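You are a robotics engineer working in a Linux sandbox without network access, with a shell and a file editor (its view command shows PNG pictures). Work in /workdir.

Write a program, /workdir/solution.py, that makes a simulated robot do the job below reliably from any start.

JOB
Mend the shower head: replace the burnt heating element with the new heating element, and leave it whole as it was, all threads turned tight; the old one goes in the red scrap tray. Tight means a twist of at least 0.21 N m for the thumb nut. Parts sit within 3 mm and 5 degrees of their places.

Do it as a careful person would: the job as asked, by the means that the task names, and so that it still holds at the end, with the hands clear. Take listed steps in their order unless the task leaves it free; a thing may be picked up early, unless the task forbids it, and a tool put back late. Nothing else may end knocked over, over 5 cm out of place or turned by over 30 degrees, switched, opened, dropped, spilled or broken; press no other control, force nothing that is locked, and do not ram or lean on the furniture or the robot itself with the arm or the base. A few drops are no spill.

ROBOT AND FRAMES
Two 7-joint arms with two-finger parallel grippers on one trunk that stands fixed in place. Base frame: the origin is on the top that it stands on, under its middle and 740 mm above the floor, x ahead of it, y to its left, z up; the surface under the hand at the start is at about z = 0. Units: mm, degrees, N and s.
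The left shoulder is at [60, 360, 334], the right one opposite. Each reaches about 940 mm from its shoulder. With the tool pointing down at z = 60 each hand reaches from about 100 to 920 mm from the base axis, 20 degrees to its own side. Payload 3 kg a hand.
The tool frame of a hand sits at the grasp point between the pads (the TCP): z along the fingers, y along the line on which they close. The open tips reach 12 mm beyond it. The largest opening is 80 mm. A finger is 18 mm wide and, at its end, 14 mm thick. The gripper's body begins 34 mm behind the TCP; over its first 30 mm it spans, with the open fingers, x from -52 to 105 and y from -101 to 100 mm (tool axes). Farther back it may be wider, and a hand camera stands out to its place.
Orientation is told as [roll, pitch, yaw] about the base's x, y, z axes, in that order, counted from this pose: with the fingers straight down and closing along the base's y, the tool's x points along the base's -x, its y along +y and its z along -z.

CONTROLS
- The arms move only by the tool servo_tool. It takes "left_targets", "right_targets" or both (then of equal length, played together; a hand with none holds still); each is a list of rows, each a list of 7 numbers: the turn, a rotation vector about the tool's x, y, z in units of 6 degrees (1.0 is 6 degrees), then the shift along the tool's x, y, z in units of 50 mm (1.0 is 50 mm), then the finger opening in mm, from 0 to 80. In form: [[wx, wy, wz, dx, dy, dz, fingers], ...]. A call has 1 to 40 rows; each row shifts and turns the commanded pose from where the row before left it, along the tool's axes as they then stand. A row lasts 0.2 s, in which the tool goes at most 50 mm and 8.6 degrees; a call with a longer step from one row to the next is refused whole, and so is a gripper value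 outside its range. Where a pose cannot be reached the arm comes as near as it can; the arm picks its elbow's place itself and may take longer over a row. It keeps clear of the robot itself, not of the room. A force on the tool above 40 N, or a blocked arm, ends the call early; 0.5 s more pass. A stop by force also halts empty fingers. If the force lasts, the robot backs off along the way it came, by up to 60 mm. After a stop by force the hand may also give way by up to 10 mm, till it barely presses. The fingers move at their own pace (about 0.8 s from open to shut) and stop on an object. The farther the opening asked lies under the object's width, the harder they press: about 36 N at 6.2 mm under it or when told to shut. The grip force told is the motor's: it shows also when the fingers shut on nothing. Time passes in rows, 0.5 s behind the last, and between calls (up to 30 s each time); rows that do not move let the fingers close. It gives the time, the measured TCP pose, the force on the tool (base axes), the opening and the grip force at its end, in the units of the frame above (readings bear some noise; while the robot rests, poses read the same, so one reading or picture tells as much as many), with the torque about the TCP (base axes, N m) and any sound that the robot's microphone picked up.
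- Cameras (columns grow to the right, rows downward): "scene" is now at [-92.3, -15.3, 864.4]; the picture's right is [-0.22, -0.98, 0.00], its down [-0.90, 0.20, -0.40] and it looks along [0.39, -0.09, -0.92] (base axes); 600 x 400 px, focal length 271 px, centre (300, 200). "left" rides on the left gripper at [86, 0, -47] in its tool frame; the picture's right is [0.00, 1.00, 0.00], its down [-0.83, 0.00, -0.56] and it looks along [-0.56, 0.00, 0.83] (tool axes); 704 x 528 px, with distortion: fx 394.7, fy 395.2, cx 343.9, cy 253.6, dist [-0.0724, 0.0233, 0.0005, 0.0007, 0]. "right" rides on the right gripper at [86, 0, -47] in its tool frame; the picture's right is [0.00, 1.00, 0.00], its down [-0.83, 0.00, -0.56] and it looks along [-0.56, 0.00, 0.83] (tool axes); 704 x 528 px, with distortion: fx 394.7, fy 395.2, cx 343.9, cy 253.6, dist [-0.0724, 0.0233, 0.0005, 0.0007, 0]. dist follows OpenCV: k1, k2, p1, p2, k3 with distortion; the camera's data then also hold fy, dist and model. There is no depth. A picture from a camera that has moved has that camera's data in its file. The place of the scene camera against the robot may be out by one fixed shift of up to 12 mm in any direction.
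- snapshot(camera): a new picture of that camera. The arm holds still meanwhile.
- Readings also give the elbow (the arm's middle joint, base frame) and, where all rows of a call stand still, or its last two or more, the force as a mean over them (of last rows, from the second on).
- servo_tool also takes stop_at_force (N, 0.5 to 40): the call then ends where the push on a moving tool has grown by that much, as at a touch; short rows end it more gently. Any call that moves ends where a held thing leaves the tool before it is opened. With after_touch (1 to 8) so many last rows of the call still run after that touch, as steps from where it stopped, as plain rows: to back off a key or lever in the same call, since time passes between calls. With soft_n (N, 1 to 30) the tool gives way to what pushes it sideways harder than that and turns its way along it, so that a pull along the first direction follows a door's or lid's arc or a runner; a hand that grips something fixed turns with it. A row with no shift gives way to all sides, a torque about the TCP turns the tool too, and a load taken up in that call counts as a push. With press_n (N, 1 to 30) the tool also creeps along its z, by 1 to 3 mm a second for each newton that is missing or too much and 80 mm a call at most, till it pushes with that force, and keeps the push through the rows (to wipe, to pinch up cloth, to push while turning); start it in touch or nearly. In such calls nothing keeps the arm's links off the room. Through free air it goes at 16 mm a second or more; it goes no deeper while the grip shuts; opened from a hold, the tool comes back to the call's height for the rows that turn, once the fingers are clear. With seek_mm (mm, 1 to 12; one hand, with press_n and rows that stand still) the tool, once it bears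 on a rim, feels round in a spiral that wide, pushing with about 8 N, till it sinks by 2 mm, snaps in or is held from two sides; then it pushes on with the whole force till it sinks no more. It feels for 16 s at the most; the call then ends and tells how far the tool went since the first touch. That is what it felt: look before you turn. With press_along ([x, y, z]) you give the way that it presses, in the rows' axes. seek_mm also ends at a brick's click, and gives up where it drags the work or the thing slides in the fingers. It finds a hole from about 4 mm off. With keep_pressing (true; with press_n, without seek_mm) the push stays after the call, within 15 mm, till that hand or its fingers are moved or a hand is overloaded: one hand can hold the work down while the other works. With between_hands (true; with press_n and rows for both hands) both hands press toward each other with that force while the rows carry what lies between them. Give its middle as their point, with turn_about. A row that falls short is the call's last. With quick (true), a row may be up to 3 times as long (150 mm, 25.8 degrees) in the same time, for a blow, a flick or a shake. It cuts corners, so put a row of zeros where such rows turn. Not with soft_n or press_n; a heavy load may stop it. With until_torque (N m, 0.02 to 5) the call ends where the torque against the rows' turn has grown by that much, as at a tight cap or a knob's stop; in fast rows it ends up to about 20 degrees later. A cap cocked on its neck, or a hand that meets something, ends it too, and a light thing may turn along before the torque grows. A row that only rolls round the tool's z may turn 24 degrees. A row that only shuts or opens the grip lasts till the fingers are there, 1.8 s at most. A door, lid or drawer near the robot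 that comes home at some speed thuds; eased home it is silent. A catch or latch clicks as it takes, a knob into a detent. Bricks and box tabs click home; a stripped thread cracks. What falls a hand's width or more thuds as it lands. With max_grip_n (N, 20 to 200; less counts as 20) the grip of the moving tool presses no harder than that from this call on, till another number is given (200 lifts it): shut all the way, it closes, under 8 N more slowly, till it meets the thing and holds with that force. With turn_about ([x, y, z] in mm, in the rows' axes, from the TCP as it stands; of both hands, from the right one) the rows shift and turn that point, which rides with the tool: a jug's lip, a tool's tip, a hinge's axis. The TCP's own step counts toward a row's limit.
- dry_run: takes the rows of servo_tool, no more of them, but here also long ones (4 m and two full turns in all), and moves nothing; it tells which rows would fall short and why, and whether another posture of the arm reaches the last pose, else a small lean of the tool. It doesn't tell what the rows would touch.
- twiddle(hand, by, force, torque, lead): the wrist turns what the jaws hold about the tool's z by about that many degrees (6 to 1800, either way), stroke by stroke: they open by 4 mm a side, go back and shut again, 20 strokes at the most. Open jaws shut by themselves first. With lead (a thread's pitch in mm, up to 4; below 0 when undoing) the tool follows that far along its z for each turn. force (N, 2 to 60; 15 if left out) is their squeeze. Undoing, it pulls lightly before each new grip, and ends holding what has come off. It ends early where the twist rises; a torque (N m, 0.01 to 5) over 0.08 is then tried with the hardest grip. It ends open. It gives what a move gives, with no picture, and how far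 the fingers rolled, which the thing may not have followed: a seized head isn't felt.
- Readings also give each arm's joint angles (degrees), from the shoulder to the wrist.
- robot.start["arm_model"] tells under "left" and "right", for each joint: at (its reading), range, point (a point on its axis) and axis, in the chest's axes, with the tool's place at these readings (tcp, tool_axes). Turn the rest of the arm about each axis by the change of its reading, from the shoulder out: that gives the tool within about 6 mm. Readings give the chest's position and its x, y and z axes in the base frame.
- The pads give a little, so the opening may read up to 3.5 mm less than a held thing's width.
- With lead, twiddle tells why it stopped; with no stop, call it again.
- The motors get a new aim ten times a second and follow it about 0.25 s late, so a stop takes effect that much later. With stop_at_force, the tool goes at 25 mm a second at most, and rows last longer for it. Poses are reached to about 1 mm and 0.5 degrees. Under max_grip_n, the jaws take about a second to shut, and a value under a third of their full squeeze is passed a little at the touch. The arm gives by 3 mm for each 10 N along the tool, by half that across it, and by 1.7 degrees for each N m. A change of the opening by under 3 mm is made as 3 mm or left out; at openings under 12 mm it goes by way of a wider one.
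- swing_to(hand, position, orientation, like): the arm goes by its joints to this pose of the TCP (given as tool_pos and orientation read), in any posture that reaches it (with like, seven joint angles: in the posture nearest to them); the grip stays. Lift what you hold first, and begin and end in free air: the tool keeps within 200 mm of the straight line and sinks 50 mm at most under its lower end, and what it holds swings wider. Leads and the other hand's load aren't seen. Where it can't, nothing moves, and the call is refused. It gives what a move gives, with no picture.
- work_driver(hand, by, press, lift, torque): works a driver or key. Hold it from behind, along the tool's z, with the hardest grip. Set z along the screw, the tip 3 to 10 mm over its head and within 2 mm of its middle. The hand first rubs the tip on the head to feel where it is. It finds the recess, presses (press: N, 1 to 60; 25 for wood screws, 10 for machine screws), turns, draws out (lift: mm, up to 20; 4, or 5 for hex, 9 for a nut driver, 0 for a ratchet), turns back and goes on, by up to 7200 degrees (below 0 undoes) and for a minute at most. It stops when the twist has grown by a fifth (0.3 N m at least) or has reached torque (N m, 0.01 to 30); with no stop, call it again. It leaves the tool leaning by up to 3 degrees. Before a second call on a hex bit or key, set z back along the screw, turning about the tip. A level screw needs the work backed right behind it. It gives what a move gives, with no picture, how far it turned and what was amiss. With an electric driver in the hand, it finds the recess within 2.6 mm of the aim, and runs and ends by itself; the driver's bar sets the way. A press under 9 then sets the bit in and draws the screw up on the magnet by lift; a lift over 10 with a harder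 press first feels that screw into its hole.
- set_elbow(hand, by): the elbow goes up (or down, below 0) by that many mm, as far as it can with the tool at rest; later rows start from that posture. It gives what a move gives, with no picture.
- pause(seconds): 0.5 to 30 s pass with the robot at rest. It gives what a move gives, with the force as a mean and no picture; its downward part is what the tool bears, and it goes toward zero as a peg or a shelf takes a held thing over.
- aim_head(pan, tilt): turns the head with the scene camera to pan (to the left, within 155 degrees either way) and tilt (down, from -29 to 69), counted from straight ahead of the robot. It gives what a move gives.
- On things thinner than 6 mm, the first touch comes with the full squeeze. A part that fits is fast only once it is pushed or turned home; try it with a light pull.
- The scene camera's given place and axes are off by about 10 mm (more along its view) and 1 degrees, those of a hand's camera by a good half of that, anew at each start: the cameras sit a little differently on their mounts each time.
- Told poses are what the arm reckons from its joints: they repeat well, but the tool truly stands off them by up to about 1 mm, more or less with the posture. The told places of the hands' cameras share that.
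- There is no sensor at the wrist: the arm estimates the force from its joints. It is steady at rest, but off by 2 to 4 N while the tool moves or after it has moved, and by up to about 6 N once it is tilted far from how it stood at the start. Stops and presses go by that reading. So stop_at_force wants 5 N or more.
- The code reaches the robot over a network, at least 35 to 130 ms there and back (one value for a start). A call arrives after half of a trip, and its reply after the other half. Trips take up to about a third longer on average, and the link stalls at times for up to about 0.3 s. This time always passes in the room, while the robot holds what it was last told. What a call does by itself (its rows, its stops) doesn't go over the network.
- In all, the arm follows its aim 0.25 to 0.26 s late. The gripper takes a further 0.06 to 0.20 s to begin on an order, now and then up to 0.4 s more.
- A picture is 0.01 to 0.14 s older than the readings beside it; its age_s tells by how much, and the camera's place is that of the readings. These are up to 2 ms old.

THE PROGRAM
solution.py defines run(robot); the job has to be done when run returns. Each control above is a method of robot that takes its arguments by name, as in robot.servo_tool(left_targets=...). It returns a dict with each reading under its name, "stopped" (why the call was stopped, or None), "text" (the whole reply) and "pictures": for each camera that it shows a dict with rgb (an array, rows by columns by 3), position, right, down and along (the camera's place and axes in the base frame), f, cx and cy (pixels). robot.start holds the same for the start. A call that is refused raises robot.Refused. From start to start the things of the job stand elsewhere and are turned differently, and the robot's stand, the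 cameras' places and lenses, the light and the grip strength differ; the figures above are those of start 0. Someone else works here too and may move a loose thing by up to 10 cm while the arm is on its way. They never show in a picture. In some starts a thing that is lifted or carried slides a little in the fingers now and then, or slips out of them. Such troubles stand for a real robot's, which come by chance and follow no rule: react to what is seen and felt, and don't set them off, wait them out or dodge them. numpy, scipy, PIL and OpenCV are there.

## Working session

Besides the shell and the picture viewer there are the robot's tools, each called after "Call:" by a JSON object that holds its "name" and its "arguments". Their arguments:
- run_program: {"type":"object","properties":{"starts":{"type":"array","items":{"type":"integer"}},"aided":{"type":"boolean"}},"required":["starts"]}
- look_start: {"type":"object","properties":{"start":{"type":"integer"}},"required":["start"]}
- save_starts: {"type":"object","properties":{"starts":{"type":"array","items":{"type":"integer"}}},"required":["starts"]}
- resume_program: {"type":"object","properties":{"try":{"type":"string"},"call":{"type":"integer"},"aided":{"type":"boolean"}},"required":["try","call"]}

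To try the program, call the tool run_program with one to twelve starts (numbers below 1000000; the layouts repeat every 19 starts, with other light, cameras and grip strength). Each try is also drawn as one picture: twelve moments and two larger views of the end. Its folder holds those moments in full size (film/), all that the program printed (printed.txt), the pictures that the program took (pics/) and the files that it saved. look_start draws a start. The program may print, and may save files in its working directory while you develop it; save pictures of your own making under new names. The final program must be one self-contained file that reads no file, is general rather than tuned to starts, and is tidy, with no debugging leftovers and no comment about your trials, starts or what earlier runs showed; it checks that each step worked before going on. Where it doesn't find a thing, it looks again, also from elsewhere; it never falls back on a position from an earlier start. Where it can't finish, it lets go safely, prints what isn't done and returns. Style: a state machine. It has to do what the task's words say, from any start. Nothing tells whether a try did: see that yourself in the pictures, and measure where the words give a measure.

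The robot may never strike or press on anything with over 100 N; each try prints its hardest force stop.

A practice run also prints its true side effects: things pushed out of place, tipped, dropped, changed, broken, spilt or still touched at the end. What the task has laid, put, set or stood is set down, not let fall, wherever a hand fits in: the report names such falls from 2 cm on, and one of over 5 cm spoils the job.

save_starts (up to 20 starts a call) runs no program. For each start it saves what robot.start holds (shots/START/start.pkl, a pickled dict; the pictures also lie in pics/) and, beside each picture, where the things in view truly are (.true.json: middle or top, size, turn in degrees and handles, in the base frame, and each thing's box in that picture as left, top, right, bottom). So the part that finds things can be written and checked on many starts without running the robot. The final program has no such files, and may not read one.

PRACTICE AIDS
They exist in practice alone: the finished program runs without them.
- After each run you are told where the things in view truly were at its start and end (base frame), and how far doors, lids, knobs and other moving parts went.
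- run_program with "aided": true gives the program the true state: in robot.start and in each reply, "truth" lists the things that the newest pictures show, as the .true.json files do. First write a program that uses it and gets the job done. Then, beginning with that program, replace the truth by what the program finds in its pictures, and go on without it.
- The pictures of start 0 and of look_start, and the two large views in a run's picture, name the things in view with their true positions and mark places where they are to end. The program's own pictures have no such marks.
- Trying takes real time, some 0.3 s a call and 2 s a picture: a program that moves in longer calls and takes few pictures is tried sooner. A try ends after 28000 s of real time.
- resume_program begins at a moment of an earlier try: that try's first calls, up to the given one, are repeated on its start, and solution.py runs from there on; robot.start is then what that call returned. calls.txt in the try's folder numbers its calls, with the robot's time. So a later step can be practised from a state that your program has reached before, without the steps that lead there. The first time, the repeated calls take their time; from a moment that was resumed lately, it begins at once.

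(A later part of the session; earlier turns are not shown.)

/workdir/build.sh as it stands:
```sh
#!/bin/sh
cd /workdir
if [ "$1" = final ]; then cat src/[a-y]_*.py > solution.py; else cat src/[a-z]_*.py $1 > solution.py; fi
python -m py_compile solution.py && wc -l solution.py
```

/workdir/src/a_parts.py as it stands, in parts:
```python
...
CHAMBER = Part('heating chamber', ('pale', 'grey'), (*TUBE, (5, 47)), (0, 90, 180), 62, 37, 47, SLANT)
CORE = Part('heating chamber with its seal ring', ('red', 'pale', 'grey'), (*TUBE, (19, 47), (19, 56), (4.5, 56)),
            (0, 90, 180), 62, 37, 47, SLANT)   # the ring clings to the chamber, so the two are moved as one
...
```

```bash
cd /workdir; dev/lg 043 28 585 650 260
```

```text
 588.1 #294 r 16 p [379.4,-360.0,541.1] o [-0.1,-0.2,-0.1] F [-1.6,-0.2,1.0] Tz -0.24 gap 79.9 
 589.0 #295 swing r [379.6,-359.6,540.2] [0.3,-40.6,-0.1,125.0,-0.1,95.5,0.3] 
 589.0 #296 CHOOSE 
 589.0 #297 move thumb nut ROD right [171.2 198.7 13.7] [ 0. 65.] -> [220.5 39. 165.7] [0. 0.] cost 206 cpu 0.1
 589.0 #297 APPROACH thumb nut
 596.3 #298 r 29 p [170.6,198.3,88.6] o [0.2,-0.1,143.9] F [0.1,1.7,1.2] Tz -0.13 gap 47.9 
 596.3 #299 best thumb nut [169.8 196.5 5.9] lean 0 0.89(0.41 0.95 0.00) | [178.4 192.2 15.6] lean 90 0.69(0.27 0.83 0.00) TRUE [168.0,196.0,6.0] foot 0.0 tilt 0
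 596.3 #299 GRASP thumb nut
 600.5 #300 r 17 {'saf': 10} p [169.7,197.0,23.8] o [0.2,-0.1,143.9] F [-1.5,0.2,0.2] Tz -0.25 gap 47.9 
 602.3 #301 r 6 {'saf': 10} p [170.4,197.3,13.7] o [0.2,-0.2,143.9] F [-0.7,2.1,0.4] Tz -0.05 gap 47.9 
 603.5 #302 r 1 {'max_grip_n': 200} p [170.4,197.3,13.6] o [0.2,-0.1,143.9] F [-0.6,2.1,0.6] Tz -0.04 gap 0.0 
 603.5 #302 PRINT thumb nut: the fingers shut to 0 mm
 603.5 #302 BACK_OFF thumb nut
 604.6 #303 r 1 p [170.4,197.3,13.6] o [0.2,-0.2,143.9] F [-0.6,2.1,0.5] Tz -0.05 gap 48.2 
 604.6 #303 LOOK_ROUND thumb nut
 606.6 #304 r 7 p [170.0,196.8,225.0] o [0.2,-0.2,143.9] F [-1.3,3.1,2.3] Tz -0.29 gap 48.2 
 611.7 #306 r 22 p [379.4,-359.3,541.5] o [0.1,0.0,-0.3] F [-1.2,1.0,-0.8] Tz -0.2 gap 79.9 
 612.5 #307 swing r [379.6,-360.1,540.1] [-0.2,-40.4,0.1,124.9,0.1,95.6,0.0] 
 612.5 #308 CHOOSE 
 612.5 #308 SEARCH 
 612.5 #310 dry r right hand would fall short: row 8 (row 8: the arm would meet the other arm; short by 44.0 mm and 4.0 degrees; no clear posture reaches the last pose from here;
 617.3 #312 r 18 p [169.5,76.9,250.2] o [0.0,30.0,76.1] F [-1.8,0.3,1.3] Tz -0.07 gap 79.9 
 617.3 #313 best thumb nut [113.3 136.9 5.9] lean 0 1.09(0.61 0.95 0.00) | [116.7 135.4 15.6] lean 90 0.76(0.36 0.85 0.04) TRUE [113.0,138.0,6.0] foot 0.0 tilt 0
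 617.3 #313 CHOOSE 
 621.7 #315 r 17 p [379.6,-360.9,539.8] o [-0.1,-0.2,0.0] F [-0.3,0.6,0.6] Tz -0.23 gap 79.9 
 622.4 #316 swing r [379.6,-359.8,539.7] [0.0,-40.6,0.1,125.1,-0.1,95.3,0.0] 
 622.4 #317 move thumb nut ROD right [113.3 136.9 13.7] [ 0. -85.] -> [220.5 39. 165.7] [0. 0.] cost 346 cpu 0.1
 622.4 #317 APPROACH thumb nut
 628.8 #318 r 27 p [113.1,137.1,88.2] o [0.1,0.1,-0.9] F [-0.5,0.8,2.0] Tz -0.19 gap 47.9 
 628.8 #319 best thumb nut [113.3 136.3 5.9] lean 0 1.01(0.51 0.99 0.00) | [103.6 135.9 15.6] lean 90 0.70(0.27 0.85 0.00) TRUE [113.0,138.0,6.0] foot 0.0 tilt 0
 628.8 #319 GRASP thumb nut
 633.0 #320 r 17 {'saf': 10} p [112.9,137.4,24.3] o [0.1,0.1,-0.9] F [-0.4,1.9,2.3] Tz -0.05 gap 47.9 
 634.8 #321 r 6 {'saf': 10} p [113.2,137.2,13.6] o [0.1,0.1,-0.9] F [-1.8,1.2,1.3] Tz -0.17 gap 47.9 
 636.0 #322 r 1 {'max_grip_n': 200} p [113.2,137.2,13.6] o [0.2,0.1,-0.9] F [-1.9,0.6,1.2] Tz -0.16 gap 31.3 
 636.0 #322 CARRY thumb nut
 637.8 #323 r 6 p [112.9,136.4,26.1] o [0.2,0.0,-0.9] F [-1.9,0.5,-0.1] Tz -0.16 gap 31.3 
 640.6 #324 r 11 p [113.1,136.4,204.1] o [0.1,0.0,-0.9] F [0.7,-1.4,-1.0] Tz -0.14 gap 31.3 
 643.4 #325 r 11 p [219.7,39.8,204.9] o [-0.3,0.2,67.8] F [-1.9,2.5,0.4] Tz -0.27 gap 31.3 
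 643.4 #325 FIT thumb nut
 644.8 #326 r 4 p [220.0,39.1,200.3] o [-0.1,-0.2,68.2] F [-0.8,0.1,1.9] Tz -0.11 gap 31.3 
 648.5 #327 r 18 {'saf': 6.0} p [219.8,40.2,173.2] o [-0.1,-0.2,68.2] F [-1.2,3.5,2.8] Tz -0.15 gap 31.3 
 648.5 #327 SCREW thumb nut
 649.5 #328 r 1 p [219.8,39.1,173.1] o [-0.1,-0.2,68.2] F [-1.7,2.7,2.4] Tz -0.2 gap 43.2 
```

```bash
cd /workdir; dev/lg 043 10 150 228 150 | grep -v "r 1 p" ; grep -h "cal " runs/043_start10/log.txt; grep -n "passed its limit" runs/043_*/log.txt | cut -c1-260
```

```text
 151.7 #85 r 12 p [270.8,39.5,170.2] o [0.1,-0.2,-73.0] F [-0.4,-1.0,-0.5] Tz -0.1 gap 43.0 
 153.8 #87 r 1 {'max_grip_n': 200} p [270.0,39.6,169.9] o [0.0,-0.2,-72.9] F [-2.3,-1.6,-0.2] Tz -0.02 gap 29.2 
 156.8 #88 r 12 p [269.1,39.8,171.0] o [-0.1,-0.3,-162.3] F [-5.0,-3.9,2.2] Tz -0.01 gap 29.2 
 161.3 #90 r 12 p [269.9,39.4,170.9] o [0.0,-0.1,-73.1] F [0.0,-1.4,0.4] Tz 0.0 gap 43.0 
 163.3 #92 r 1 {'max_grip_n': 200} p [270.1,39.3,170.9] o [0.0,-0.1,-72.8] F [1.2,-1.1,0.1] Tz -0.04 gap 29.2 
 166.3 #93 r 12 p [268.9,40.0,172.1] o [-0.1,-0.1,-162.5] F [-1.9,-1.0,1.5] Tz 0.02 gap 29.2 
 170.3 #95 r 12 p [269.9,39.5,172.4] o [-0.2,0.2,-73.2] F [-0.2,-2.0,0.9] Tz 0.05 gap 43.0 
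 172.6 #97 r 1 {'max_grip_n': 200} p [270.0,39.7,172.6] o [-0.1,0.2,-72.8] F [0.3,-0.9,0.5] Tz -0.04 gap 29.2 
 175.6 #98 r 12 p [269.3,39.9,173.8] o [-0.1,0.0,-162.5] F [-2.5,0.7,1.9] Tz -0.09 gap 29.2 
 176.8 #99 r 4 {'saf': 9} p [269.3,39.9,173.8] o [-0.1,0.0,-162.5] F [-0.4,-1.1,0.6] Tz -0.11 gap 29.2 
 178.2 #100 r 4 p [269.3,39.9,173.8] o [-0.1,-0.1,-162.9] F [-4.3,-0.7,4.3] Tz -0.2 gap 29.2 
 182.6 #102 r 12 p [270.9,39.6,172.4] o [-0.1,0.0,-73.5] F [-0.3,-2.1,0.5] Tz 0.08 gap 43.0 
 184.4 #104 r 1 {'max_grip_n': 200} p [270.2,39.3,173.0] o [-0.2,0.1,-73.0] F [-2.1,-2.8,2.0] Tz -0.04 gap 29.2 
 187.5 #105 r 12 p [269.1,40.0,174.2] o [0.0,-0.3,-162.7] F [-5.8,0.1,2.1] Tz -0.15 gap 29.2 
 188.7 #106 r 4 {'saf': 9} p [269.1,40.1,174.2] o [0.0,-0.3,-162.4] F [-2.4,-1.9,1.1] Tz -0.07 gap 29.2 
 190.1 #107 r 4 p [269.1,40.1,174.2] o [0.0,-0.2,-162.8] F [-7.6,-0.5,3.2] Tz -0.13 gap 29.2 
 194.5 #109 r 12 p [272.7,38.9,173.2] o [0.2,-0.2,-73.9] F [-0.9,-1.0,-0.2] Tz 0.06 gap 43.0 
 196.3 #111 r 1 {'max_grip_n': 200} p [270.4,38.5,172.8] o [-0.1,-0.2,-73.2] F [-5.4,-3.4,0.2] Tz 0.06 gap 29.2 
 199.3 #112 r 12 p [268.7,39.7,173.6] o [0.1,-0.1,-163.0] F [-11.1,0.1,0.6] Tz 0.04 gap 29.2 
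 200.9 #113 r 4 {'saf': 9} p [268.8,39.3,176.6] o [0.0,-0.1,-163.0] F [-1.5,-1.0,0.0] Tz -0.08 gap 29.2 
 202.3 #114 r 4 p [268.9,39.5,175.1] o [0.0,-0.2,-163.0] F [-7.4,-2.5,2.6] Tz 0.07 gap 29.2 
 206.9 #116 r 12 p [270.9,39.7,174.4] o [0.2,0.0,-73.6] F [-0.6,-0.9,0.4] Tz 0.06 gap 43.2 
 209.5 #118 r 1 {'max_grip_n': 200} p [270.0,39.6,174.5] o [0.3,0.1,-73.0] F [1.3,-1.0,0.6] Tz 0.05 gap 29.2 
 212.5 #119 r 12 p [270.2,40.3,175.9] o [-0.1,0.2,-162.2] F [1.5,0.1,0.8] Tz -0.17 gap 29.2 
 213.7 #120 r 4 {'saf': 9} p [270.1,40.2,175.9] o [-0.1,0.3,-162.3] F [1.7,0.8,-1.0] Tz -0.14 gap 29.2 
 215.1 #121 r 4 p [270.1,40.2,175.9] o [-0.2,0.1,-163.1] F [0.6,4.4,1.8] Tz -0.1 gap 29.2 
 219.8 #123 r 12 p [270.2,38.1,174.3] o [-0.2,-0.1,-73.7] F [0.3,-1.8,0.2] Tz 0.11 gap 43.0 
 221.7 #125 r 1 {'max_grip_n': 200} p [270.2,38.5,173.4] o [-0.1,-0.1,-73.3] F [1.1,-0.1,0.2] Tz 0.14 gap 29.2 
 224.7 #126 r 12 p [271.7,40.2,174.7] o [0.0,-0.2,175.5] F [-0.9,-1.6,-0.1] Tz -0.11 gap 31.1 stopped in row 12 (right hand): the force on the tool pa
 224.7 #126 PRINT thumb nut: stopped in row 12 (right hand): the force on the tool passed its limit at 40 N (the readings are from after the stop); 
 224.7 #126 BACK_OFF thumb nut
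 225.8 #127 r 40 {'saf': 6.0} p [271.7,40.2,174.7] o [0.0,-0.2,175.4] F [-1.2,-2.1,0.3] Tz -0.08 gap 31.1 
 227.0 #128 LOOK_ROUND thumb nut
  44.9 #35   cal [257.   34.1   0. ] [([0.56, -0.13, -0.87, -3.47, 0.28, -2.98], array([270.6,  39.4,   0. ])), ([0.33, -0.07, -0.3, 0.02, 2.28, 1.25], array([271.1,  39.8,   0. ]))]
runs/043_start10/log.txt:137: 224.7 #126     r 12  p [271.7, 40.2, 174.7] o [0.0, -0.2, 175.5] F [-0.9, -1.6, -0.1] Tz -0.11 gap 31.1 stopped in row 12 (right hand): the force on the tool passed its limit at 40 N (the readings are from after the stop); the com
runs/043_start10/log.txt:138: 224.7 #126 PRINT thumb nut: stopped in row 12 (right hand): the force on the tool passed its limit at 40 N (the readings are from after the stop); the commanded pose is now the measured one
runs/043_start28/log.txt:475: 747.9 #391     r 12 {'until_torque': 0.35} p [220.3, 40.4, 164.4] o [-0.1, -0.2, 48.2] F [-1.3, 0.9, 2.8] Tz -0.3 gap 29.2 stopped in row 9 (right hand): the force on the tool passed its limit at 40 N (the readings are from after 
```

```bash
cd /workdir; sed -n '105,137p' runs/043_start10/log.txt | cut -c1-330; sed -n '465,482p' runs/043_start28/log.txt | cut -c1-250
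```

```text
 167.3 #94     r 1  p [270.2, 40.0, 172.1] o [-0.1, -0.1, -162.8] F [-0.5, -1.6, -0.4] Tz -0.05 gap 43.0 
 170.3 #95     r 12  p [269.9, 39.5, 172.4] o [-0.2, 0.2, -73.2] F [-0.2, -2.0, 0.9] Tz 0.05 gap 43.0 
 171.1 #96     r 1  p [269.8, 39.6, 172.6] o [-0.1, 0.2, -72.8] F [-0.2, -1.4, 0.5] Tz 0.03 gap 43.0 
 172.6 #97     r 1 {'max_grip_n': 200} p [270.0, 39.7, 172.6] o [-0.1, 0.2, -72.8] F [0.3, -0.9, 0.5] Tz -0.04 gap 29.2 
 175.6 #98     r 12  p [269.3, 39.9, 173.8] o [-0.1, 0.0, -162.5] F [-2.5, 0.7, 1.9] Tz -0.09 gap 29.2 
 176.8 #99     r 4 {'stop_at_force': 9} p [269.3, 39.9, 173.8] o [-0.1, 0.0, -162.5] F [-0.4, -1.1, 0.6] Tz -0.11 gap 29.2 
 178.2 #100     r 4  p [269.3, 39.9, 173.8] o [-0.1, -0.1, -162.9] F [-4.3, -0.7, 4.3] Tz -0.2 gap 29.2 
 179.6 #101     r 1  p [269.2, 39.9, 173.7] o [-0.1, 0.0, -162.9] F [-0.3, -1.4, 0.2] Tz -0.21 gap 43.0 
 182.6 #102     r 12  p [270.9, 39.6, 172.4] o [-0.1, 0.0, -73.5] F [-0.3, -2.1, 0.5] Tz 0.08 gap 43.0 
 183.4 #103     r 1  p [270.9, 39.5, 172.3] o [-0.1, 0.1, -73.0] F [0.0, -2.1, 0.4] Tz 0.12 gap 43.0 
 184.4 #104     r 1 {'max_grip_n': 200} p [270.2, 39.3, 173.0] o [-0.2, 0.1, -73.0] F [-2.1, -2.8, 2.0] Tz -0.04 gap 29.2 
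 187.5 #105     r 12  p [269.1, 40.0, 174.2] o [0.0, -0.3, -162.7] F [-5.8, 0.1, 2.1] Tz -0.15 gap 29.2 
 188.7 #106     r 4 {'stop_at_force': 9} p [269.1, 40.1, 174.2] o [0.0, -0.3, -162.4] F [-2.4, -1.9, 1.1] Tz -0.07 gap 29.2 
 190.1 #107     r 4  p [269.1, 40.1, 174.2] o [0.0, -0.2, -162.8] F [-7.6, -0.5, 3.2] Tz -0.13 gap 29.2 
 191.5 #108     r 1  p [269.0, 40.1, 174.1] o [0.0, -0.2, -162.5] F [1.6, -0.8, 0.1] Tz -0.16 gap 43.0 
 194.5 #109     r 12  p [272.7, 38.9, 173.2] o [0.2, -0.2, -73.9] F [-0.9, -1.0, -0.2] Tz 0.06 gap 43.0 
 195.3 #110     r 1  p [272.3, 38.9, 173.2] o [0.2, -0.2, -73.3] F [-1.2, -1.7, 0.7] Tz 0.03 gap 43.0 
 196.3 #111     r 1 {'max_grip_n': 200} p [270.4, 38.5, 172.8] o [-0.1, -0.2, -73.2] F [-5.4, -3.4, 0.2] Tz 0.06 gap 29.2 
 199.3 #112     r 12  p [268.7, 39.7, 173.6] o [0.1, -0.1, -163.0] F [-11.1, 0.1, 0.6] Tz 0.04 gap 29.2 
 200.9 #113     r 4 {'stop_at_force': 9} p [268.8, 39.3, 176.6] o [0.0, -0.1, -163.0] F [-1.5, -1.0, 0.0] Tz -0.08 gap 29.2 
 202.3 #114     r 4  p [268.9, 39.5, 175.1] o [0.0, -0.2, -163.0] F [-7.4, -2.5, 2.6] Tz 0.07 gap 29.2 
 203.9 #115     r 1  p [268.9, 39.5, 174.8] o [0.0, 0.0, -163.1] F [-0.7, -1.5, 1.1] Tz 0.02 gap 43.2 
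 206.9 #116     r 12  p [270.9, 39.7, 174.4] o [0.2, 0.0, -73.6] F [-0.6, -0.9, 0.4] Tz 0.06 gap 43.2 
 207.8 #117     r 1  p [269.8, 39.6, 174.5] o [0.3, 0.1, -73.0] F [0.0, -1.4, 0.6] Tz 0.04 gap 43.2 
 209.5 #118     r 1 {'max_grip_n': 200} p [270.0, 39.6, 174.5] o [0.3, 0.1, -73.0] F [1.3, -1.0, 0.6] Tz 0.05 gap 29.2 
 212.5 #119     r 12  p [270.2, 40.3, 175.9] o [-0.1, 0.2, -162.2] F [1.5, 0.1, 0.8] Tz -0.17 gap 29.2 
 213.7 #120     r 4 {'stop_at_force': 9} p [270.1, 40.2, 175.9] o [-0.1, 0.3, -162.3] F [1.7, 0.8, -1.0] Tz -0.14 gap 29.2 
 215.1 #121     r 4  p [270.1, 40.2, 175.9] o [-0.2, 0.1, -163.1] F [0.6, 4.4, 1.8] Tz -0.1 gap 29.2 
 216.7 #122     r 1  p [270.1, 40.2, 175.9] o [-0.2, 0.1, -163.1] F [-0.1, -2.1, 0.7] Tz -0.12 gap 43.0 
 219.8 #123     r 12  p [270.2, 38.1, 174.3] o [-0.2, -0.1, -73.7] F [0.3, -1.8, 0.2] Tz 0.11 gap 43.0 
 220.6 #124     r 1  p [269.9, 38.4, 173.4] o [-0.2, -0.1, -73.3] F [-0.1, -0.6, 0.2] Tz 0.21 gap 43.0 
 221.7 #125     r 1 {'max_grip_n': 200} p [270.2, 38.5, 173.4] o [-0.1, -0.1, -73.3] F [1.1, -0.1, 0.2] Tz 0.14 gap 29.2 
 224.7 #126     r 12  p [271.7, 40.2, 174.7] o [0.0, -0.2, 175.5] F [-0.9, -1.6, -0.1] Tz -0.11 gap 31.1 stopped in row 12 (right hand): the force on the tool passed its limit at 40 N (the readings are from after the stop); the commanded pose is now the measured on
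 736.4 #381     r 1  p [219.9, 39.9, 164.4] o [0.0, -0.1, 68.5] F [0.0, 3.6, 1.7] Tz -0.04 gap 31.3 
 737.2 #382     r 1  p [219.8, 39.9, 164.4] o [-0.1, -0.1, 65.4] F [-0.1, 2.5, 0.2] Tz -0.27 gap 31.3 
 738.0 #383     r 1  p [219.8, 39.9, 164.4] o [-0.1, -0.1, 62.5] F [0.2, 1.0, 1.3] Tz -0.14 gap 31.3 
 738.8 #384     r 1  p [219.8, 39.9, 164.4] o [0.0, -0.1, 59.3] F [0.6, 3.5, 1.8] Tz -0.19 gap 31.3 
 739.6 #385     r 1  p [219.8, 39.9, 164.4] o [0.0, -0.1, 56.3] F [-0.6, 2.5, 0.0] Tz -0.13 gap 31.3 
 740.3 #386     r 1  p [219.8, 39.9, 164.4] o [0.0, -0.1, 53.4] F [-0.6, 1.6, 1.8] Tz -0.1 gap 31.3 
 741.5 #387     r 1  p [219.8, 40.0, 165.4] o [0.0, -0.1, 53.4] F [-2.3, 0.5, 0.7] Tz -0.17 gap 43.2 
 743.5 #388     r 7  p [219.5, 39.6, 164.5] o [0.1, -0.1, -156.3] F [0.0, 1.4, 1.2] Tz -0.2 gap 43.2 
 744.3 #389     r 1  p [219.6, 39.6, 164.7] o [0.1, -0.1, -156.8] F [-0.3, 2.1, 0.7] Tz -0.17 gap 43.2 
 745.7 #390     r 1 {'max_grip_n': 28.0} p [219.4, 39.8, 164.7] o [0.1, -0.1, -156.8] F [-0.2, 2.3, 0.9] Tz -0.22 gap 29.5 
 747.9 #391     r 12 {'until_torque': 0.35} p [220.3, 40.4, 164.4] o [-0.1, -0.2, 48.2] F [-1.3, 0.9, 2.8] Tz -0.3 gap 29.2 stopped in row 9 (right hand): the force on the tool passed its limit at 40 N (the readings are from after the stop); the comm
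 748.9 #392     r 1  p [220.4, 40.4, 164.4] o [0.0, -0.2, 48.3] F [-1.4, 1.1, 2.0] Tz -0.26 gap 43.2 
 750.3 #393     r 4  p [220.4, 40.9, 164.0] o [0.1, -0.2, 128.8] F [-0.7, 0.1, 2.8] Tz -0.16 gap 43.2 
 751.6 #394     r 3  p [220.6, 40.7, 163.9] o [0.1, -0.2, 113.5] F [-1.7, 0.4, 0.5] Tz -0.14 gap 43.2 
 753.0 #395     r 1 {'max_grip_n': 28.0} p [220.0, 40.4, 163.9] o [0.1, -0.1, 113.4] F [-3.1, -0.1, 2.1] Tz -0.13 gap 31.7 
 753.8 #396     r 1  p [220.0, 40.4, 163.9] o [0.1, -0.1, 110.5] F [-3.4, 2.1, 1.4] Tz -0.22 gap 31.7 
 754.6 #397     r 1  p [220.0, 40.4, 163.9] o [0.0, 0.0, 107.3] F [0.1, 1.4, 1.4] Tz -0.27 gap 31.7 
 755.4 #398     r 1  p [220.0, 40.4, 163.9] o [0.0, 0.0, 104.3] F [-3.1, -1.1, 3.2] Tz -0.22 gap 31.7 
```

```bash
cd /workdir; for s in 0 3 7 10 11 12 20 23 27 28 32 33; do echo "S$s: $(awk '/UNSCREW/{f=1} /CARRY|BACK_OFF/{if(f){exit}} f && /stop_at_force/{split($0,a,"p \\["); split(a[2],b,"\\]"); split(b[1],c,", "); printf "%s%s ", c[3], ($0 ~ /stopped/ ? "S" : "")}' runs/043_start$s/log.txt)"; done
```

```text
S0: 174.0 176.4 178.8 178.8 
S3: 174.2 174.2 179.8 
S7: 174.3 180.5 
S10: 173.8 174.2 176.6 175.9 
S11: 174.1 174.3 180.6 
S12: 173.3 173.3 180.0 
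S20: 174.6 176.8 180.3 
S23: 173.4 173.9 181.4 
S27: 174.0 174.9 180.1 
S28: 173.8 173.9 179.7 
S32: 174.0 175.0 178.0 180.2 
S33: 174.2 181.2 
```

```bash
cd /workdir; grep -rh "as much as was asked" runs/0[0-3]*/ --include=*.txt | head -5 | cut -c1-600; ls runs/043_start10 | grep -v "^my" ; sed -n '95,102p' runs/043_start10/calls.txt | cut -c1-300
```

```text
move->[400 150   5] | t 35.3 p [400.4, 149.6, 13.2] o [-0.1, -0.1, 0.1] F [-1.3, -1.3, -0.2] T [0.26, -0.14, 0.1] gap 19.2 gf 35.9 q [20.8, 22.7, 5.9, 151.9, -22.5, 5.8, 48.8] STOP stopped in row 6 (left hand): the force on the tool changed by as much as was asked; the commanded pose now lies on the row's line, as far along as the tool got
     left joints allow a turn about the tool's z of: [290.0, -140.0] / stopped in row 6 (left hand): the force on the tool changed by as much as was asked; the commanded pose now lies on the row's line, as far along as the tool got
     stopped in row 5 (left hand): the force on the tool changed by as much as was asked; the commanded pose now lies on the row's line, as far along as the tool got
     stopped in row 6 (left hand): the force on the tool changed by as much as was asked; the commanded pose now lies on the row's line, as far along as the tool got
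     stopped in row 5 (left hand): the force on the tool changed by as much as was asked; the commanded pose now lies on the row's line, as far along as the tool got
calls.txt
film
film.png
log.txt
pics
printed.txt
solution.py
states.pk
95 170.3 s servo_tool
96 171.1 s servo_tool
97 172.6 s servo_tool
98 175.6 s servo_tool
99 176.8 s servo_tool
100 178.2 s servo_tool
101 179.6 s servo_tool
102 182.6 s servo_tool
```

```bash
cd /workdir; dev/lg 043 28 648 760 130 | grep -v "r 1 p"; cat dev/resume.py
```

```text
 648.5 #327 r 18 {'saf': 6.0} p [219.8,40.2,173.2] o [-0.1,-0.2,68.2] F [-1.2,3.5,2.8] Tz -0.15 gap 31.3 
 648.5 #327 SCREW thumb nut
 651.2 #329 r 6 p [220.2,39.5,172.7] o [0.0,-0.2,-156.3] F [-1.5,2.0,0.7] Tz -0.1 gap 43.2 
 653.4 #331 r 1 {'max_grip_n': 28.0} p [219.5,39.9,174.0] o [-0.1,-0.1,-156.7] F [-4.2,8.5,2.0] Tz -0.18 gap 31.3 
 657.3 #332 r 12 {'until_torque': 0.35} p [220.0,39.9,173.0] o [-0.2,0.1,-66.8] F [-5.0,5.8,3.9] Tz -0.14 gap 31.3 
 661.9 #334 r 12 p [221.1,38.2,172.3] o [0.0,-0.2,-156.5] F [-2.1,1.9,1.0] Tz -0.24 gap 43.2 
 664.1 #336 r 1 {'max_grip_n': 28.0} p [219.4,39.9,172.3] o [0.0,-0.1,-156.9] F [-3.8,2.8,0.2] Tz -0.23 gap 31.3 
 667.5 #337 r 12 {'until_torque': 0.35} p [220.1,39.7,171.4] o [-0.1,0.2,-66.8] F [-2.6,2.3,5.1] Tz -0.24 gap 31.3 
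 672.0 #339 r 12 p [220.3,38.3,170.6] o [-0.2,-0.3,-156.3] F [-1.3,0.4,0.8] Tz -0.34 gap 43.6 
 674.2 #341 r 1 {'max_grip_n': 28.0} p [219.9,40.4,170.9] o [-0.2,-0.1,-156.8] F [1.8,4.2,-0.5] Tz -0.35 gap 31.3 
 679.2 #342 r 12 {'until_torque': 0.35} p [219.8,40.2,169.6] o [-0.1,0.2,-66.8] F [-3.5,4.1,1.4] Tz -0.17 gap 31.3 
 683.6 #344 r 12 p [220.5,38.8,169.2] o [0.1,-0.2,-156.4] F [-0.6,0.1,0.7] Tz -0.27 gap 43.2 
 685.8 #346 r 1 {'max_grip_n': 28.0} p [219.3,39.8,169.8] o [0.1,-0.2,-156.8] F [-2.8,3.5,0.8] Tz -0.25 gap 31.3 
 688.8 #347 r 12 {'until_torque': 0.35} p [220.1,39.5,168.3] o [-0.1,0.3,-67.1] F [-1.6,0.6,2.6] Tz -0.22 gap 31.3 
 692.8 #349 r 12 p [220.0,39.1,168.6] o [0.1,0.1,-156.3] F [0.1,-0.4,0.4] Tz -0.29 gap 43.2 
 695.1 #351 r 1 {'max_grip_n': 28.0} p [219.9,40.2,168.8] o [0.1,0.1,-156.8] F [-0.7,1.0,1.0] Tz -0.18 gap 31.3 
 698.4 #352 r 12 {'until_torque': 0.35} p [219.8,40.2,167.8] o [0.0,0.1,-67.1] F [0.6,4.9,0.9] Tz -0.24 gap 31.3 
 702.8 #354 r 12 p [220.0,39.9,167.0] o [-0.2,0.0,-156.3] F [-2.6,0.7,0.8] Tz -0.28 gap 43.2 
 704.9 #356 r 1 {'max_grip_n': 28.0} p [219.8,40.3,167.2] o [-0.2,0.0,-156.8] F [-1.4,2.0,0.1] Tz -0.24 gap 31.3 
 708.0 #357 r 12 {'until_torque': 0.35} p [219.7,40.1,166.2] o [-0.2,0.1,-67.0] F [-0.3,0.6,2.2] Tz -0.24 gap 31.3 
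 712.0 #359 r 12 p [219.6,40.3,166.2] o [0.0,0.0,-156.3] F [-1.0,0.6,1.4] Tz -0.18 gap 43.2 
 714.1 #361 r 1 {'max_grip_n': 28.0} p [219.6,40.1,166.2] o [0.0,0.0,-156.8] F [-1.7,0.3,2.6] Tz -0.25 gap 31.3 
 717.9 #362 r 12 {'until_torque': 0.35} p [219.9,40.0,164.9] o [-0.1,-0.1,-67.0] F [0.0,0.5,1.1] Tz -0.18 gap 31.3 
 721.3 #364 r 9 p [219.8,39.9,164.5] o [0.0,-0.1,128.5] F [-0.4,2.6,3.1] Tz -0.18 gap 43.2 
 722.5 #365 r 3 p [220.2,39.9,164.5] o [-0.1,0.0,113.3] F [-0.2,-0.7,1.4] Tz -0.3 gap 43.2 
 724.4 #366 r 1 {'max_grip_n': 28.0} p [220.0,39.9,164.4] o [0.0,0.0,113.3] F [-1.5,-1.5,3.0] Tz -0.19 gap 31.3 
 743.5 #388 r 7 p [219.5,39.6,164.5] o [0.1,-0.1,-156.3] F [0.0,1.4,1.2] Tz -0.2 gap 43.2 
 745.7 #390 r 1 {'max_grip_n': 28.0} p [219.4,39.8,164.7] o [0.1,-0.1,-156.8] F [-0.2,2.3,0.9] Tz -0.22 gap 29.5 
 747.9 #391 r 12 {'until_torque': 0.35} p [220.3,40.4,164.4] o [-0.1,-0.2,48.2] F [-1.3,0.9,2.8] Tz -0.3 gap 29.2 stopped in row 9
 750.3 #393 r 4 p [220.4,40.9,164.0] o [0.1,-0.2,128.8] F [-0.7,0.1,2.8] Tz -0.16 gap 43.2 
 751.6 #394 r 3 p [220.6,40.7,163.9] o [0.1,-0.2,113.5] F [-1.7,0.4,0.5] Tz -0.14 gap 43.2 
 753.0 #395 r 1 {'max_grip_n': 28.0} p [220.0,40.4,163.9] o [0.1,-0.1,113.4] F [-3.1,-0.1,2.1] Tz -0.13 gap 31.7 
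#!/usr/bin/env python
# resume.py RUN START [clock-or-state-index]: without index lists states; with call number builds solution.py resuming there
import sys, pickle, base64, os
f = open('/workdir/runs/%s_start%s/states.pk' % tuple(sys.argv[1:3]), 'rb'); S = []; bench = None
try:
    while True:
        n, c, d = pickle.load(f)
        if n == 'bench': bench = d
        else: S.append((n, c, d, bench))
except EOFError: pass
if len(sys.argv) < 4: print(' '.join('%s:%d' % s[:2] for s in S)); sys.exit()
s = [s for s in S if s[1] == int(sys.argv[3])][0]
open('/tmp/blob.py', 'w').write('_BLOB = %r\n' % base64.b64encode(pickle.dumps(s)) + (open(sys.argv[4]).read() if len(sys.argv) > 4 else ''))
print('resume at', s[:2]); os.system('/workdir/build.sh /tmp/blob.py')
```

```bash
cd /workdir; grep -rh "commanded pose" runs/*/log.txt runs/*/printed.txt | sed -e 's/.*stopped in row [0-9]* ([a-z]* hand)//; s/[0-9.]\+/N/g' | cut -c1-260 | sort | uniq -c | sort -rn | head -12; grep -rh "seek_mm" runs/0[0-3]*/printed.txt -A1 | cut -c1-700 | head -8
```

```text
     15 : the torque grew by the amount asked; the commanded pose is now the measured one
     14 : the force on the tool passed its limit at N N (the readings are from after the stop); the commanded pose is now the measured one
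      7 : the held thing left the tool; the commanded pose is now the measured one
      6 : the force on the tool changed by as much as was asked; the commanded pose now lies on the row's line, as far along as the tool got
      4 : it sank and bears again, or is held from two sides; the commanded pose is now the measured one
      3 : it sank and bears again, or is held from two sides; the commanded pose
      2 : the force on the tool changed by as much as was asked; the commanded pose now li
      2 : the force on the tool changed by as much as was asked; the commanded pose now 
      1 : the force on the tool passed its limit at N N (the readings are from after the stop); the commanded pose is now the measured on
      1 : the force on the tool changed by as much as was asked; the commanded pose now l
```

```bash
cd /workdir; grep -h "seek_mm" -B1 -A2 runs/043_start10/log.txt | cut -c1-330 | head -24
```

```text
 539.7 #273     r 40 {'stop_at_force': 6.0} p [270.2, 38.6, 187.0] o [0.3, 46.9, 42.6] F [-0.7, -0.7, 2.9] Tz 0.0 gap 34.4 
 550.9 #274     r 3 {'press_n': 8, 'seek_mm': 4} p [269.3, 39.0, 106.8] o [-0.6, 47.3, 41.9] F [0.0, -0.1, 2.1] Tz 0.01 gap 34.4 the right tool went since the first touch: [-0.8, 0.2, -80.0]
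 552.3 #275     r 4  p [269.5, 39.2, 108.8] o [0.0, 46.9, 41.8] F [0.0, 0.6, 0.5] Tz -0.08 gap 34.4 
 554.4 #276     r 10 {'stop_at_force': 6.0} p [269.4, 39.1, 98.3] o [0.0, 46.9, 41.9] F [-1.6, 0.6, 3.7] Tz 0.14 gap 34.4 
--
 595.5 #295     l 40 {'stop_at_force': 6.0} p [269.0, 39.7, 143.1] o [-0.3, 47.0, -41.9] F [2.2, 0.2, 0.1] Tz -0.07 gap 46.1 
 600.3 #296     l 3 {'press_n': 8, 'seek_mm': 4} p [270.1, 40.3, 127.5] o [-0.4, 48.1, -41.9] F [1.6, 1.1, 1.2] Tz 0.06 gap 46.1 the left tool went since the first touch: [1.0, 0.4, -15.6] / stopped in row 3 (left hand): it sank and bears again, or is held from two sides; the commanded po
 601.7 #297     l 4  p [270.0, 40.3, 128.6] o [0.0, 47.1, -41.6] F [1.5, -0.1, -0.6] Tz -0.1 gap 46.1 
 602.8 #298     l 20 {'stop_at_force': 6.0} p [270.1, 40.3, 128.4] o [0.0, 47.1, -41.7] F [1.5, 0.3, -0.6] Tz -0.07 gap 46.1 
 620.0 #299     l 3 {'press_n': 8, 'seek_mm': 4} p [270.1, 40.1, 127.7] o [-0.4, 49.2, -42.1] F [0.2, 0.9, 5.0] Tz -0.05 gap 45.9 the left tool went since the first touch: [-0.1, 0.1, -0.9]
 621.4 #300     l 4  p [270.4, 39.8, 128.0] o [-0.5, 47.5, -42.2] F [0.9, -0.9, 4.7] Tz -0.11 gap 45.9 
 622.2 #301     l 20 {'stop_at_force': 6.0} p [270.5, 39.8, 128.0] o [-0.5, 47.3, -42.2] F [3.1, -0.3, -1.7] Tz 0.1 gap 45.9 
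 635.7 #302     l 3 {'press_n': 8, 'seek_mm': 4} p [270.6, 39.6, 127.5] o [0.3, 47.0, -39.5] F [1.6, 0.2, -0.4] Tz -0.07 gap 45.9 the left tool went since the first touch: [0.2, -0.1, -0.6] / stopped in row 3 (left hand): it sank and bears again, or is held from two sides; the commanded po
 637.1 #303     l 4  p [270.2, 40.6, 129.0] o [0.2, 47.0, -41.5] F [1.9, -0.4, -1.7] Tz -0.09 gap 45.7 
 638.4 #304     l 20 {'stop_at_force': 6.0} p [270.8, 40.4, 127.7] o [0.2, 47.0, -41.5] F [1.2, 0.3, -1.6] Tz -0.15 gap 45.7 
 649.1 #305     l 3 {'press_n': 8, 'seek_mm': 7} p [270.6, 39.7, 125.9] o [-0.7, 48.3, -42.2] F [0.9, 0.8, 0.6] Tz -0.17 gap 45.7 the left tool went since the first touch: [-0.1, -0.5, -1.8] / stopped in row 3 (left hand): it sank and bears again, or is held from two sides; the commanded p
 650.5 #306     l 4  p [270.6, 39.8, 127.4] o [-0.2, 46.9, -41.8] F [2.4, 0.1, -0.1] Tz 0.04 gap 45.7 
 651.6 #307     l 19 {'stop_at_force': 6.0} p [270.7, 39.8, 127.3] o [-0.2, 46.6, -41.7] F [2.1, 0.0, 0.5] Tz -0.04 gap 45.7 
 657.2 #308     l 3 {'press_n': 8, 'seek_mm': 7} p [270.9, 39.9, 127.0] o [0.0, 46.7, -42.1] F [1.6, 0.5, -1.0] Tz -0.24 gap 45.7 the left tool went since the first touch: [0.1, 0.2, 0.1] / stopped in row 3 (left hand): it sank and bears again, or is held from two sides; the commanded pose
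 658.6 #309     l 4  p [270.1, 40.5, 128.6] o [0.1, 47.3, -41.6] F [1.7, 0.0, -1.9] Tz -0.02 gap 45.7 
 659.9 #310     l 20 {'stop_at_force': 6.0} p [270.9, 40.0, 126.7] o [0.1, 47.4, -41.6] F [1.6, 1.0, -0.2] Tz 0.02 gap 45.7 
 665.8 #311     l 3 {'press_n': 8, 'seek_mm': 7} p [270.8, 40.0, 126.6] o [-0.2, 48.0, -41.8] F [0.6, 2.3, 1.4] Tz 0.0 gap 45.7 the left tool went since the first touch: [-0.1, 0.0, 0.0] / stopped in row 3 (left hand): it sank and bears again, or is held from two sides; the commanded pos
 667.2 #312     l 4  p [270.4, 39.9, 128.7] o [0.2, 46.9, -41.5] F [2.1, -1.0, -1.5] Tz -0.25 gap 45.7 
 670.2 #313     l 12  p [270.1, 40.1, 226.9] o [0.2, 46.9, -41.5] F [2.6, -0.4, -2.1] Tz -0.02 gap 45.7 
```

```bash
cd /workdir; cat dev/sub.py; dev/lg 043 3 425 480 170 | grep -v "r 1 p\|l 1 p" | head -40; grep -h "  move " runs/043_start3/log.txt | sed 's/heating chamber with its seal ring/core/; s/  */ /g' | cut -c1-150
```

```text
def sub(f, a, b):
    f = '/workdir/' + f; s = open(f).read(); assert s.count(a) == 1, (f, a, s.count(a)); open(f, 'w').write(s.replace(a, b))
 434.5 #231 l 3 {'press_n': 8,'seek_mm': 4} p [220.7,40.3,114.1] o [-0.9,47.7,-38.8] F [-0.5,-1.5,-0.3] Tz 0.12 gap 34.3 the left tool went since the first touch: [1.0,0.
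 435.9 #232 l 4 p [220.2,40.5,116.5] o [0.4,46.7,-38.4] F [0.2,-1.1,-1.2] Tz -0.14 gap 34.3 
 438.7 #233 l 14 {'saf': 6.0} p [219.8,40.3,99.1] o [0.3,46.7,-38.4] F [-0.5,-1.0,0.6] Tz 0.06 gap 34.3 
 438.7 #233 LET_GO element
 441.7 #235 l 6 p [220.4,40.5,174.5] o [0.3,46.6,-38.4] F [-0.4,0.2,-1.6] Tz -0.4 gap 52.3 
 441.7 #236 best ting element [219.5 40.7 82.8] lean 0 0.88(0.55 0.94 0.82) | [252.4 74.9 17.5] lean 90 0.45(0.41 1.00 0.62) TRUE [220.0,40.0,83.0] foot 62.0 tilt 0
 441.7 #236 LOOK_ROUND element
 443.5 #237 l 4 p [220.4,39.9,225.3] o [0.3,46.6,-38.4] F [-1.1,-0.8,-2.3] Tz -0.24 gap 52.3 
 446.9 #239 l 14 p [379.8,359.3,541.0] o [-0.1,0.1,-0.1] F [-1.3,-1.2,-2.1] Tz -0.17 gap 79.9 
 447.8 #240 swing l [379.8,360.4,539.6] [0.0,-40.4,0.0,124.9,-0.1,95.6,-0.1] 
 447.8 #241 CHOOSE 
 447.8 #242 move core ROD left [129.4 -99.6 37. ] [47. 30.] -> [219.8 41.3 99. ] [47. 20.] cost 197 cpu 0.1
 447.8 #242 APPROACH core
 453.9 #243 l 25 p [129.2,-99.4,112.1] o [0.2,47.0,-51.0] F [0.7,-1.1,0.0] Tz 0.09 gap 64.1 
 453.9 #244 best ts seal ring [129.3 -99.7 28. ] lean 0 1.11(0.78 0.96 0.00) | [129.2 -99.8 28. ] lean 180 0.71(0.37 0.98 0.00) TRUE [129.0,-101.0,24.0] foot 0.0 tilt 0
 453.9 #244 GRASP core
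 458.8 #245 l 17 {'saf': 10} p [129.8,-99.4,46.8] o [0.2,46.9,-51.0] F [-1.5,-1.0,0.6] Tz 0.02 gap 64.1 
 460.5 #246 l 6 {'saf': 10} p [129.8,-99.6,36.8] o [0.2,46.9,-51.0] F [-0.3,-0.9,1.0] Tz 0.02 gap 64.1 
 462.2 #247 l 1 {'max_grip_n': 200} p [129.9,-99.7,36.8] o [0.2,46.9,-51.0] F [-0.4,-0.9,1.2] Tz 0.02 gap 46.3 
 462.2 #247 CARRY core
 464.0 #248 l 6 p [129.7,-99.9,48.8] o [0.2,46.9,-51.0] F [-0.7,-1.1,-2.2] Tz -0.3 gap 46.3 
 465.4 #249 l 11 p [129.4,-100.1,124.5] o [0.1,46.8,-51.4] F [-0.2,0.0,-1.8] Tz -0.12 gap 3.8 stopped in row 5 (left hand): the held thing left the tool; 
 465.4 #249 PRINT core: it slipped out of the fingers
 465.4 #249 BACK_OFF core
 466.8 #250 LOOK_ROUND core
 468.4 #251 l 5 p [129.4,-100.2,225.1] o [0.1,46.8,-51.3] F [-1.1,-1.5,-2.4] Tz -0.17 gap 63.8 
 472.9 #253 l 19 p [380.1,360.1,540.2] o [0.0,0.0,-0.1] F [0.2,-1.3,-1.0] Tz -0.21 gap 79.9 
 473.7 #254 swing l [380.2,359.9,540.0] [0.8,-40.5,-0.5,125.0,-0.3,95.5,0.3] 
 473.7 #255 CHOOSE 
 473.7 #255 SEARCH 
 478.9 #258 l 20 p [129.4,-100.3,249.5] o [0.2,30.0,-81.2] F [0.3,0.3,-0.7] Tz 0.01 gap 79.9 
 478.9 #259 best ting chamber [ 77.8 -77.7 23.5] lean 90 1.10(0.77 1.00 0.04) | [ 78.9 -75.6 23.5] lean 180 0.61(0.38 0.96 0.19) TRUE [78.0,-79.0,24.0] foot -5.0 tilt 90
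 478.9 #259 CHOOSE 
 52.1 #40 move end cap BENCH left [219.8 41.3 180. ] [0. 0.] -> [ 310. -120. 14.] [ 0. 30.] cost 303 cpu 1.6
 93.8 #59 move thumb nut BENCH left [219.8 41.3 165.7] [0. 0.] -> [ 210. -140. 13.7] [ 0. 15.] cost 290 cpu 1.2
 227.2 #128 move spray head BENCH right [219.8 41.3 152.2] [0. 0.] -> [ 390. -400. 64.2] [0. 0.] cost 645 cpu 0.9
 268.8 #147 move filter screen BENCH right [219.8 41.3 137.3] [47. 0.] -> [210. 240. 19.3] [ 47. -60.] cost 284 cpu 0.5
 310.6 #166 move core BENCH left [219.8 41.3 99. ] [47. 20.] -> [ 130. -100. 37.] [47. 30.] cost 197 cpu 0.3
 352.7 #185 move burnt heating element TRAY right [219.8 41.3 99. ] [ 47. -20.] -> [ 262. -255. 41.] [47. 20.] cost 372 cpu 0.1
 393.7 #220 move new heating element ROD left [379.2 308. 36. ] [ 47. 115.] -> [219.8 41.3 98. ] [47. 25.] cost 834 cpu 0.1
 447.8 #242 move core ROD left [129.4 -99.6 37. ] [47. 30.] -> [219.8 41.3 99. ] [47. 20.] cost 197 cpu 0.1
 497.4 #297 move thumb nut BENCH right [ 208.5 -138.4 13.7] [ 0. -115.] -> [310. 280. 13.7] [ 0. 15.] cost 1032 cpu 10.7
```

View /workdir/start0/pics/000_scene.png

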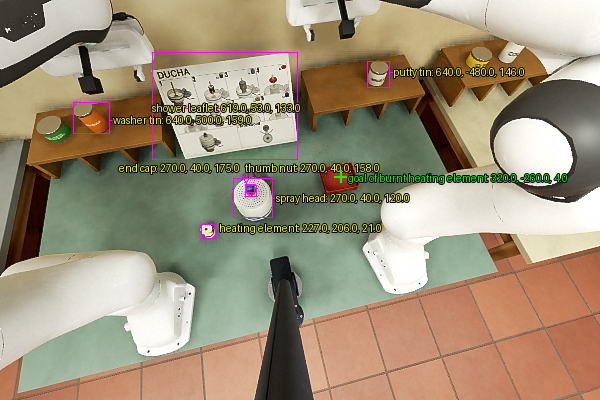

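```bash
cd /workdir; for f in runs/*/log.txt; do if grep -q "left the tool\|slipped" $f; then echo "== $f"; grep -m2 -B3 "left the tool" $f | grep -v "^--" | tail -2 | cut -c1-120; grep -A40 -m1 "left the tool" $f | grep -m2 "best" | sed 's/  */ /g' | cut -c1-200; tail -1 $(dirname $f)/printed.txt | cut -c1-100; fi; done; ls runs | wc -l; ls runs/*/log.txt | wc -l
```

```text
== runs/030_start0/log.txt
 291.2 #172     r 6  p [226.3, 205.9, 47.8] o [-0.3, 46.7, 28.8] F [-0.9, 0.7, -2.3] Tz -0.02 gap 33.3 
 292.8 #173     r 9  p [226.2, 205.5, 126.5] o [0.2, 46.9, 29.0] F [-1.2, 1.7, -0.6] Tz 0.18 gap 0.0 stopped in row 5 (r
295 Not done: new heating element: a pose is out of reach
== runs/031_start10/log.txt
 302.9 #180     r 6  p [270.0, 39.6, 109.9] o [0.2, 47.1, 52.4] F [-3.4, 3.6, -3.1] Tz -0.32 gap 34.4 
 304.4 #181     r 7  p [271.4, 38.6, 207.2] o [0.0, 46.6, 52.4] F [-1.4, -0.8, -0.7] Tz -0.12 gap 0.0 stopped in row 6 (
474 Not done: spray head: the fingers shut to 0 mm
== runs/031_start3/log.txt
 192.8 #118     r 1  p [219.9, 42.0, 200.7] o [0.3, 0.2, -156.8] F [0.1, 0.3, -0.1] Tz 0.06 gap 29.3 
 194.8 #119     r 18  p [188.6, 103.1, 200.1] o [0.3, 0.2, 151.1] F [-0.1, -1.7, 0.2] Tz -0.08 gap 0.0 heard: thud / sto
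451 Not done: filter screen: the fingers met something on the way down
== runs/043_start3/log.txt
 464.0 #248     l 6  p [129.7, -99.9, 48.8] o [0.2, 46.9, -51.0] F [-0.7, -1.1, -2.2] Tz -0.3 gap 46.3 
 465.4 #249     l 11  p [129.4, -100.1, 124.5] o [0.1, 46.8, -51.4] F [-0.2, 0.0, -1.8] Tz -0.12 gap 3.8 stopped in row 
 478.9 #259 best ting chamber [ 77.8 -77.7 23.5] lean 90 1.10(0.77 1.00 0.04) | [ 78.9 -75.6 23.5] lean 180 0.61(0.38 0.96 0.19) TRUE [78.0, -79.0, 24.0] foot -5.0 tilt 90
 489.9 #266 best seal ring [219.9 38.8 119.4] lean 0 0.34(0.34 0.00 0.00) | [218.5 41.2 116.4] lean 0 0.31(0.31 0.00 0.00) TRUE [51.0, -54.0, 18.0] foot -7.0 tilt 90
553 Not in the head: heating chamber, seal ring, filter screen, spray head, thumb nut, end cap
== runs/043_start7/log.txt
 211.6 #114 SET_DOWN thumb nut
 215.0 #115     r 40 {'stop_at_force': 8} p [210.0, 260.1, 152.7] o [0.1, -0.1, 136.0] F [0.7, -1.7, 1.2] Tz 0.14 gap 0.
 229.2 #126 best thumb nut [209.2 260.7 5.9] lean 0 0.97(0.50 0.93 0.00) | [209.7 259. 15.6] lean 90 0.73(0.31 0.94 0.10) TRUE [209.0, 261.0, 6.0] foot 0.0 tilt 0
 274.7 #143 best spray head [ 429.6 -359. 32. ] lean 0 0.78(0.44 0.98 0.00) | [ 429.5 -359. 32. ] lean 180 0.48(0.22 0.83 0.00) TRUE [429.0, -360.0, 32.0] foot 0.0 tilt 0
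882 The shower head is mended, and the burnt element lies in the scrap tray.
93
63
```

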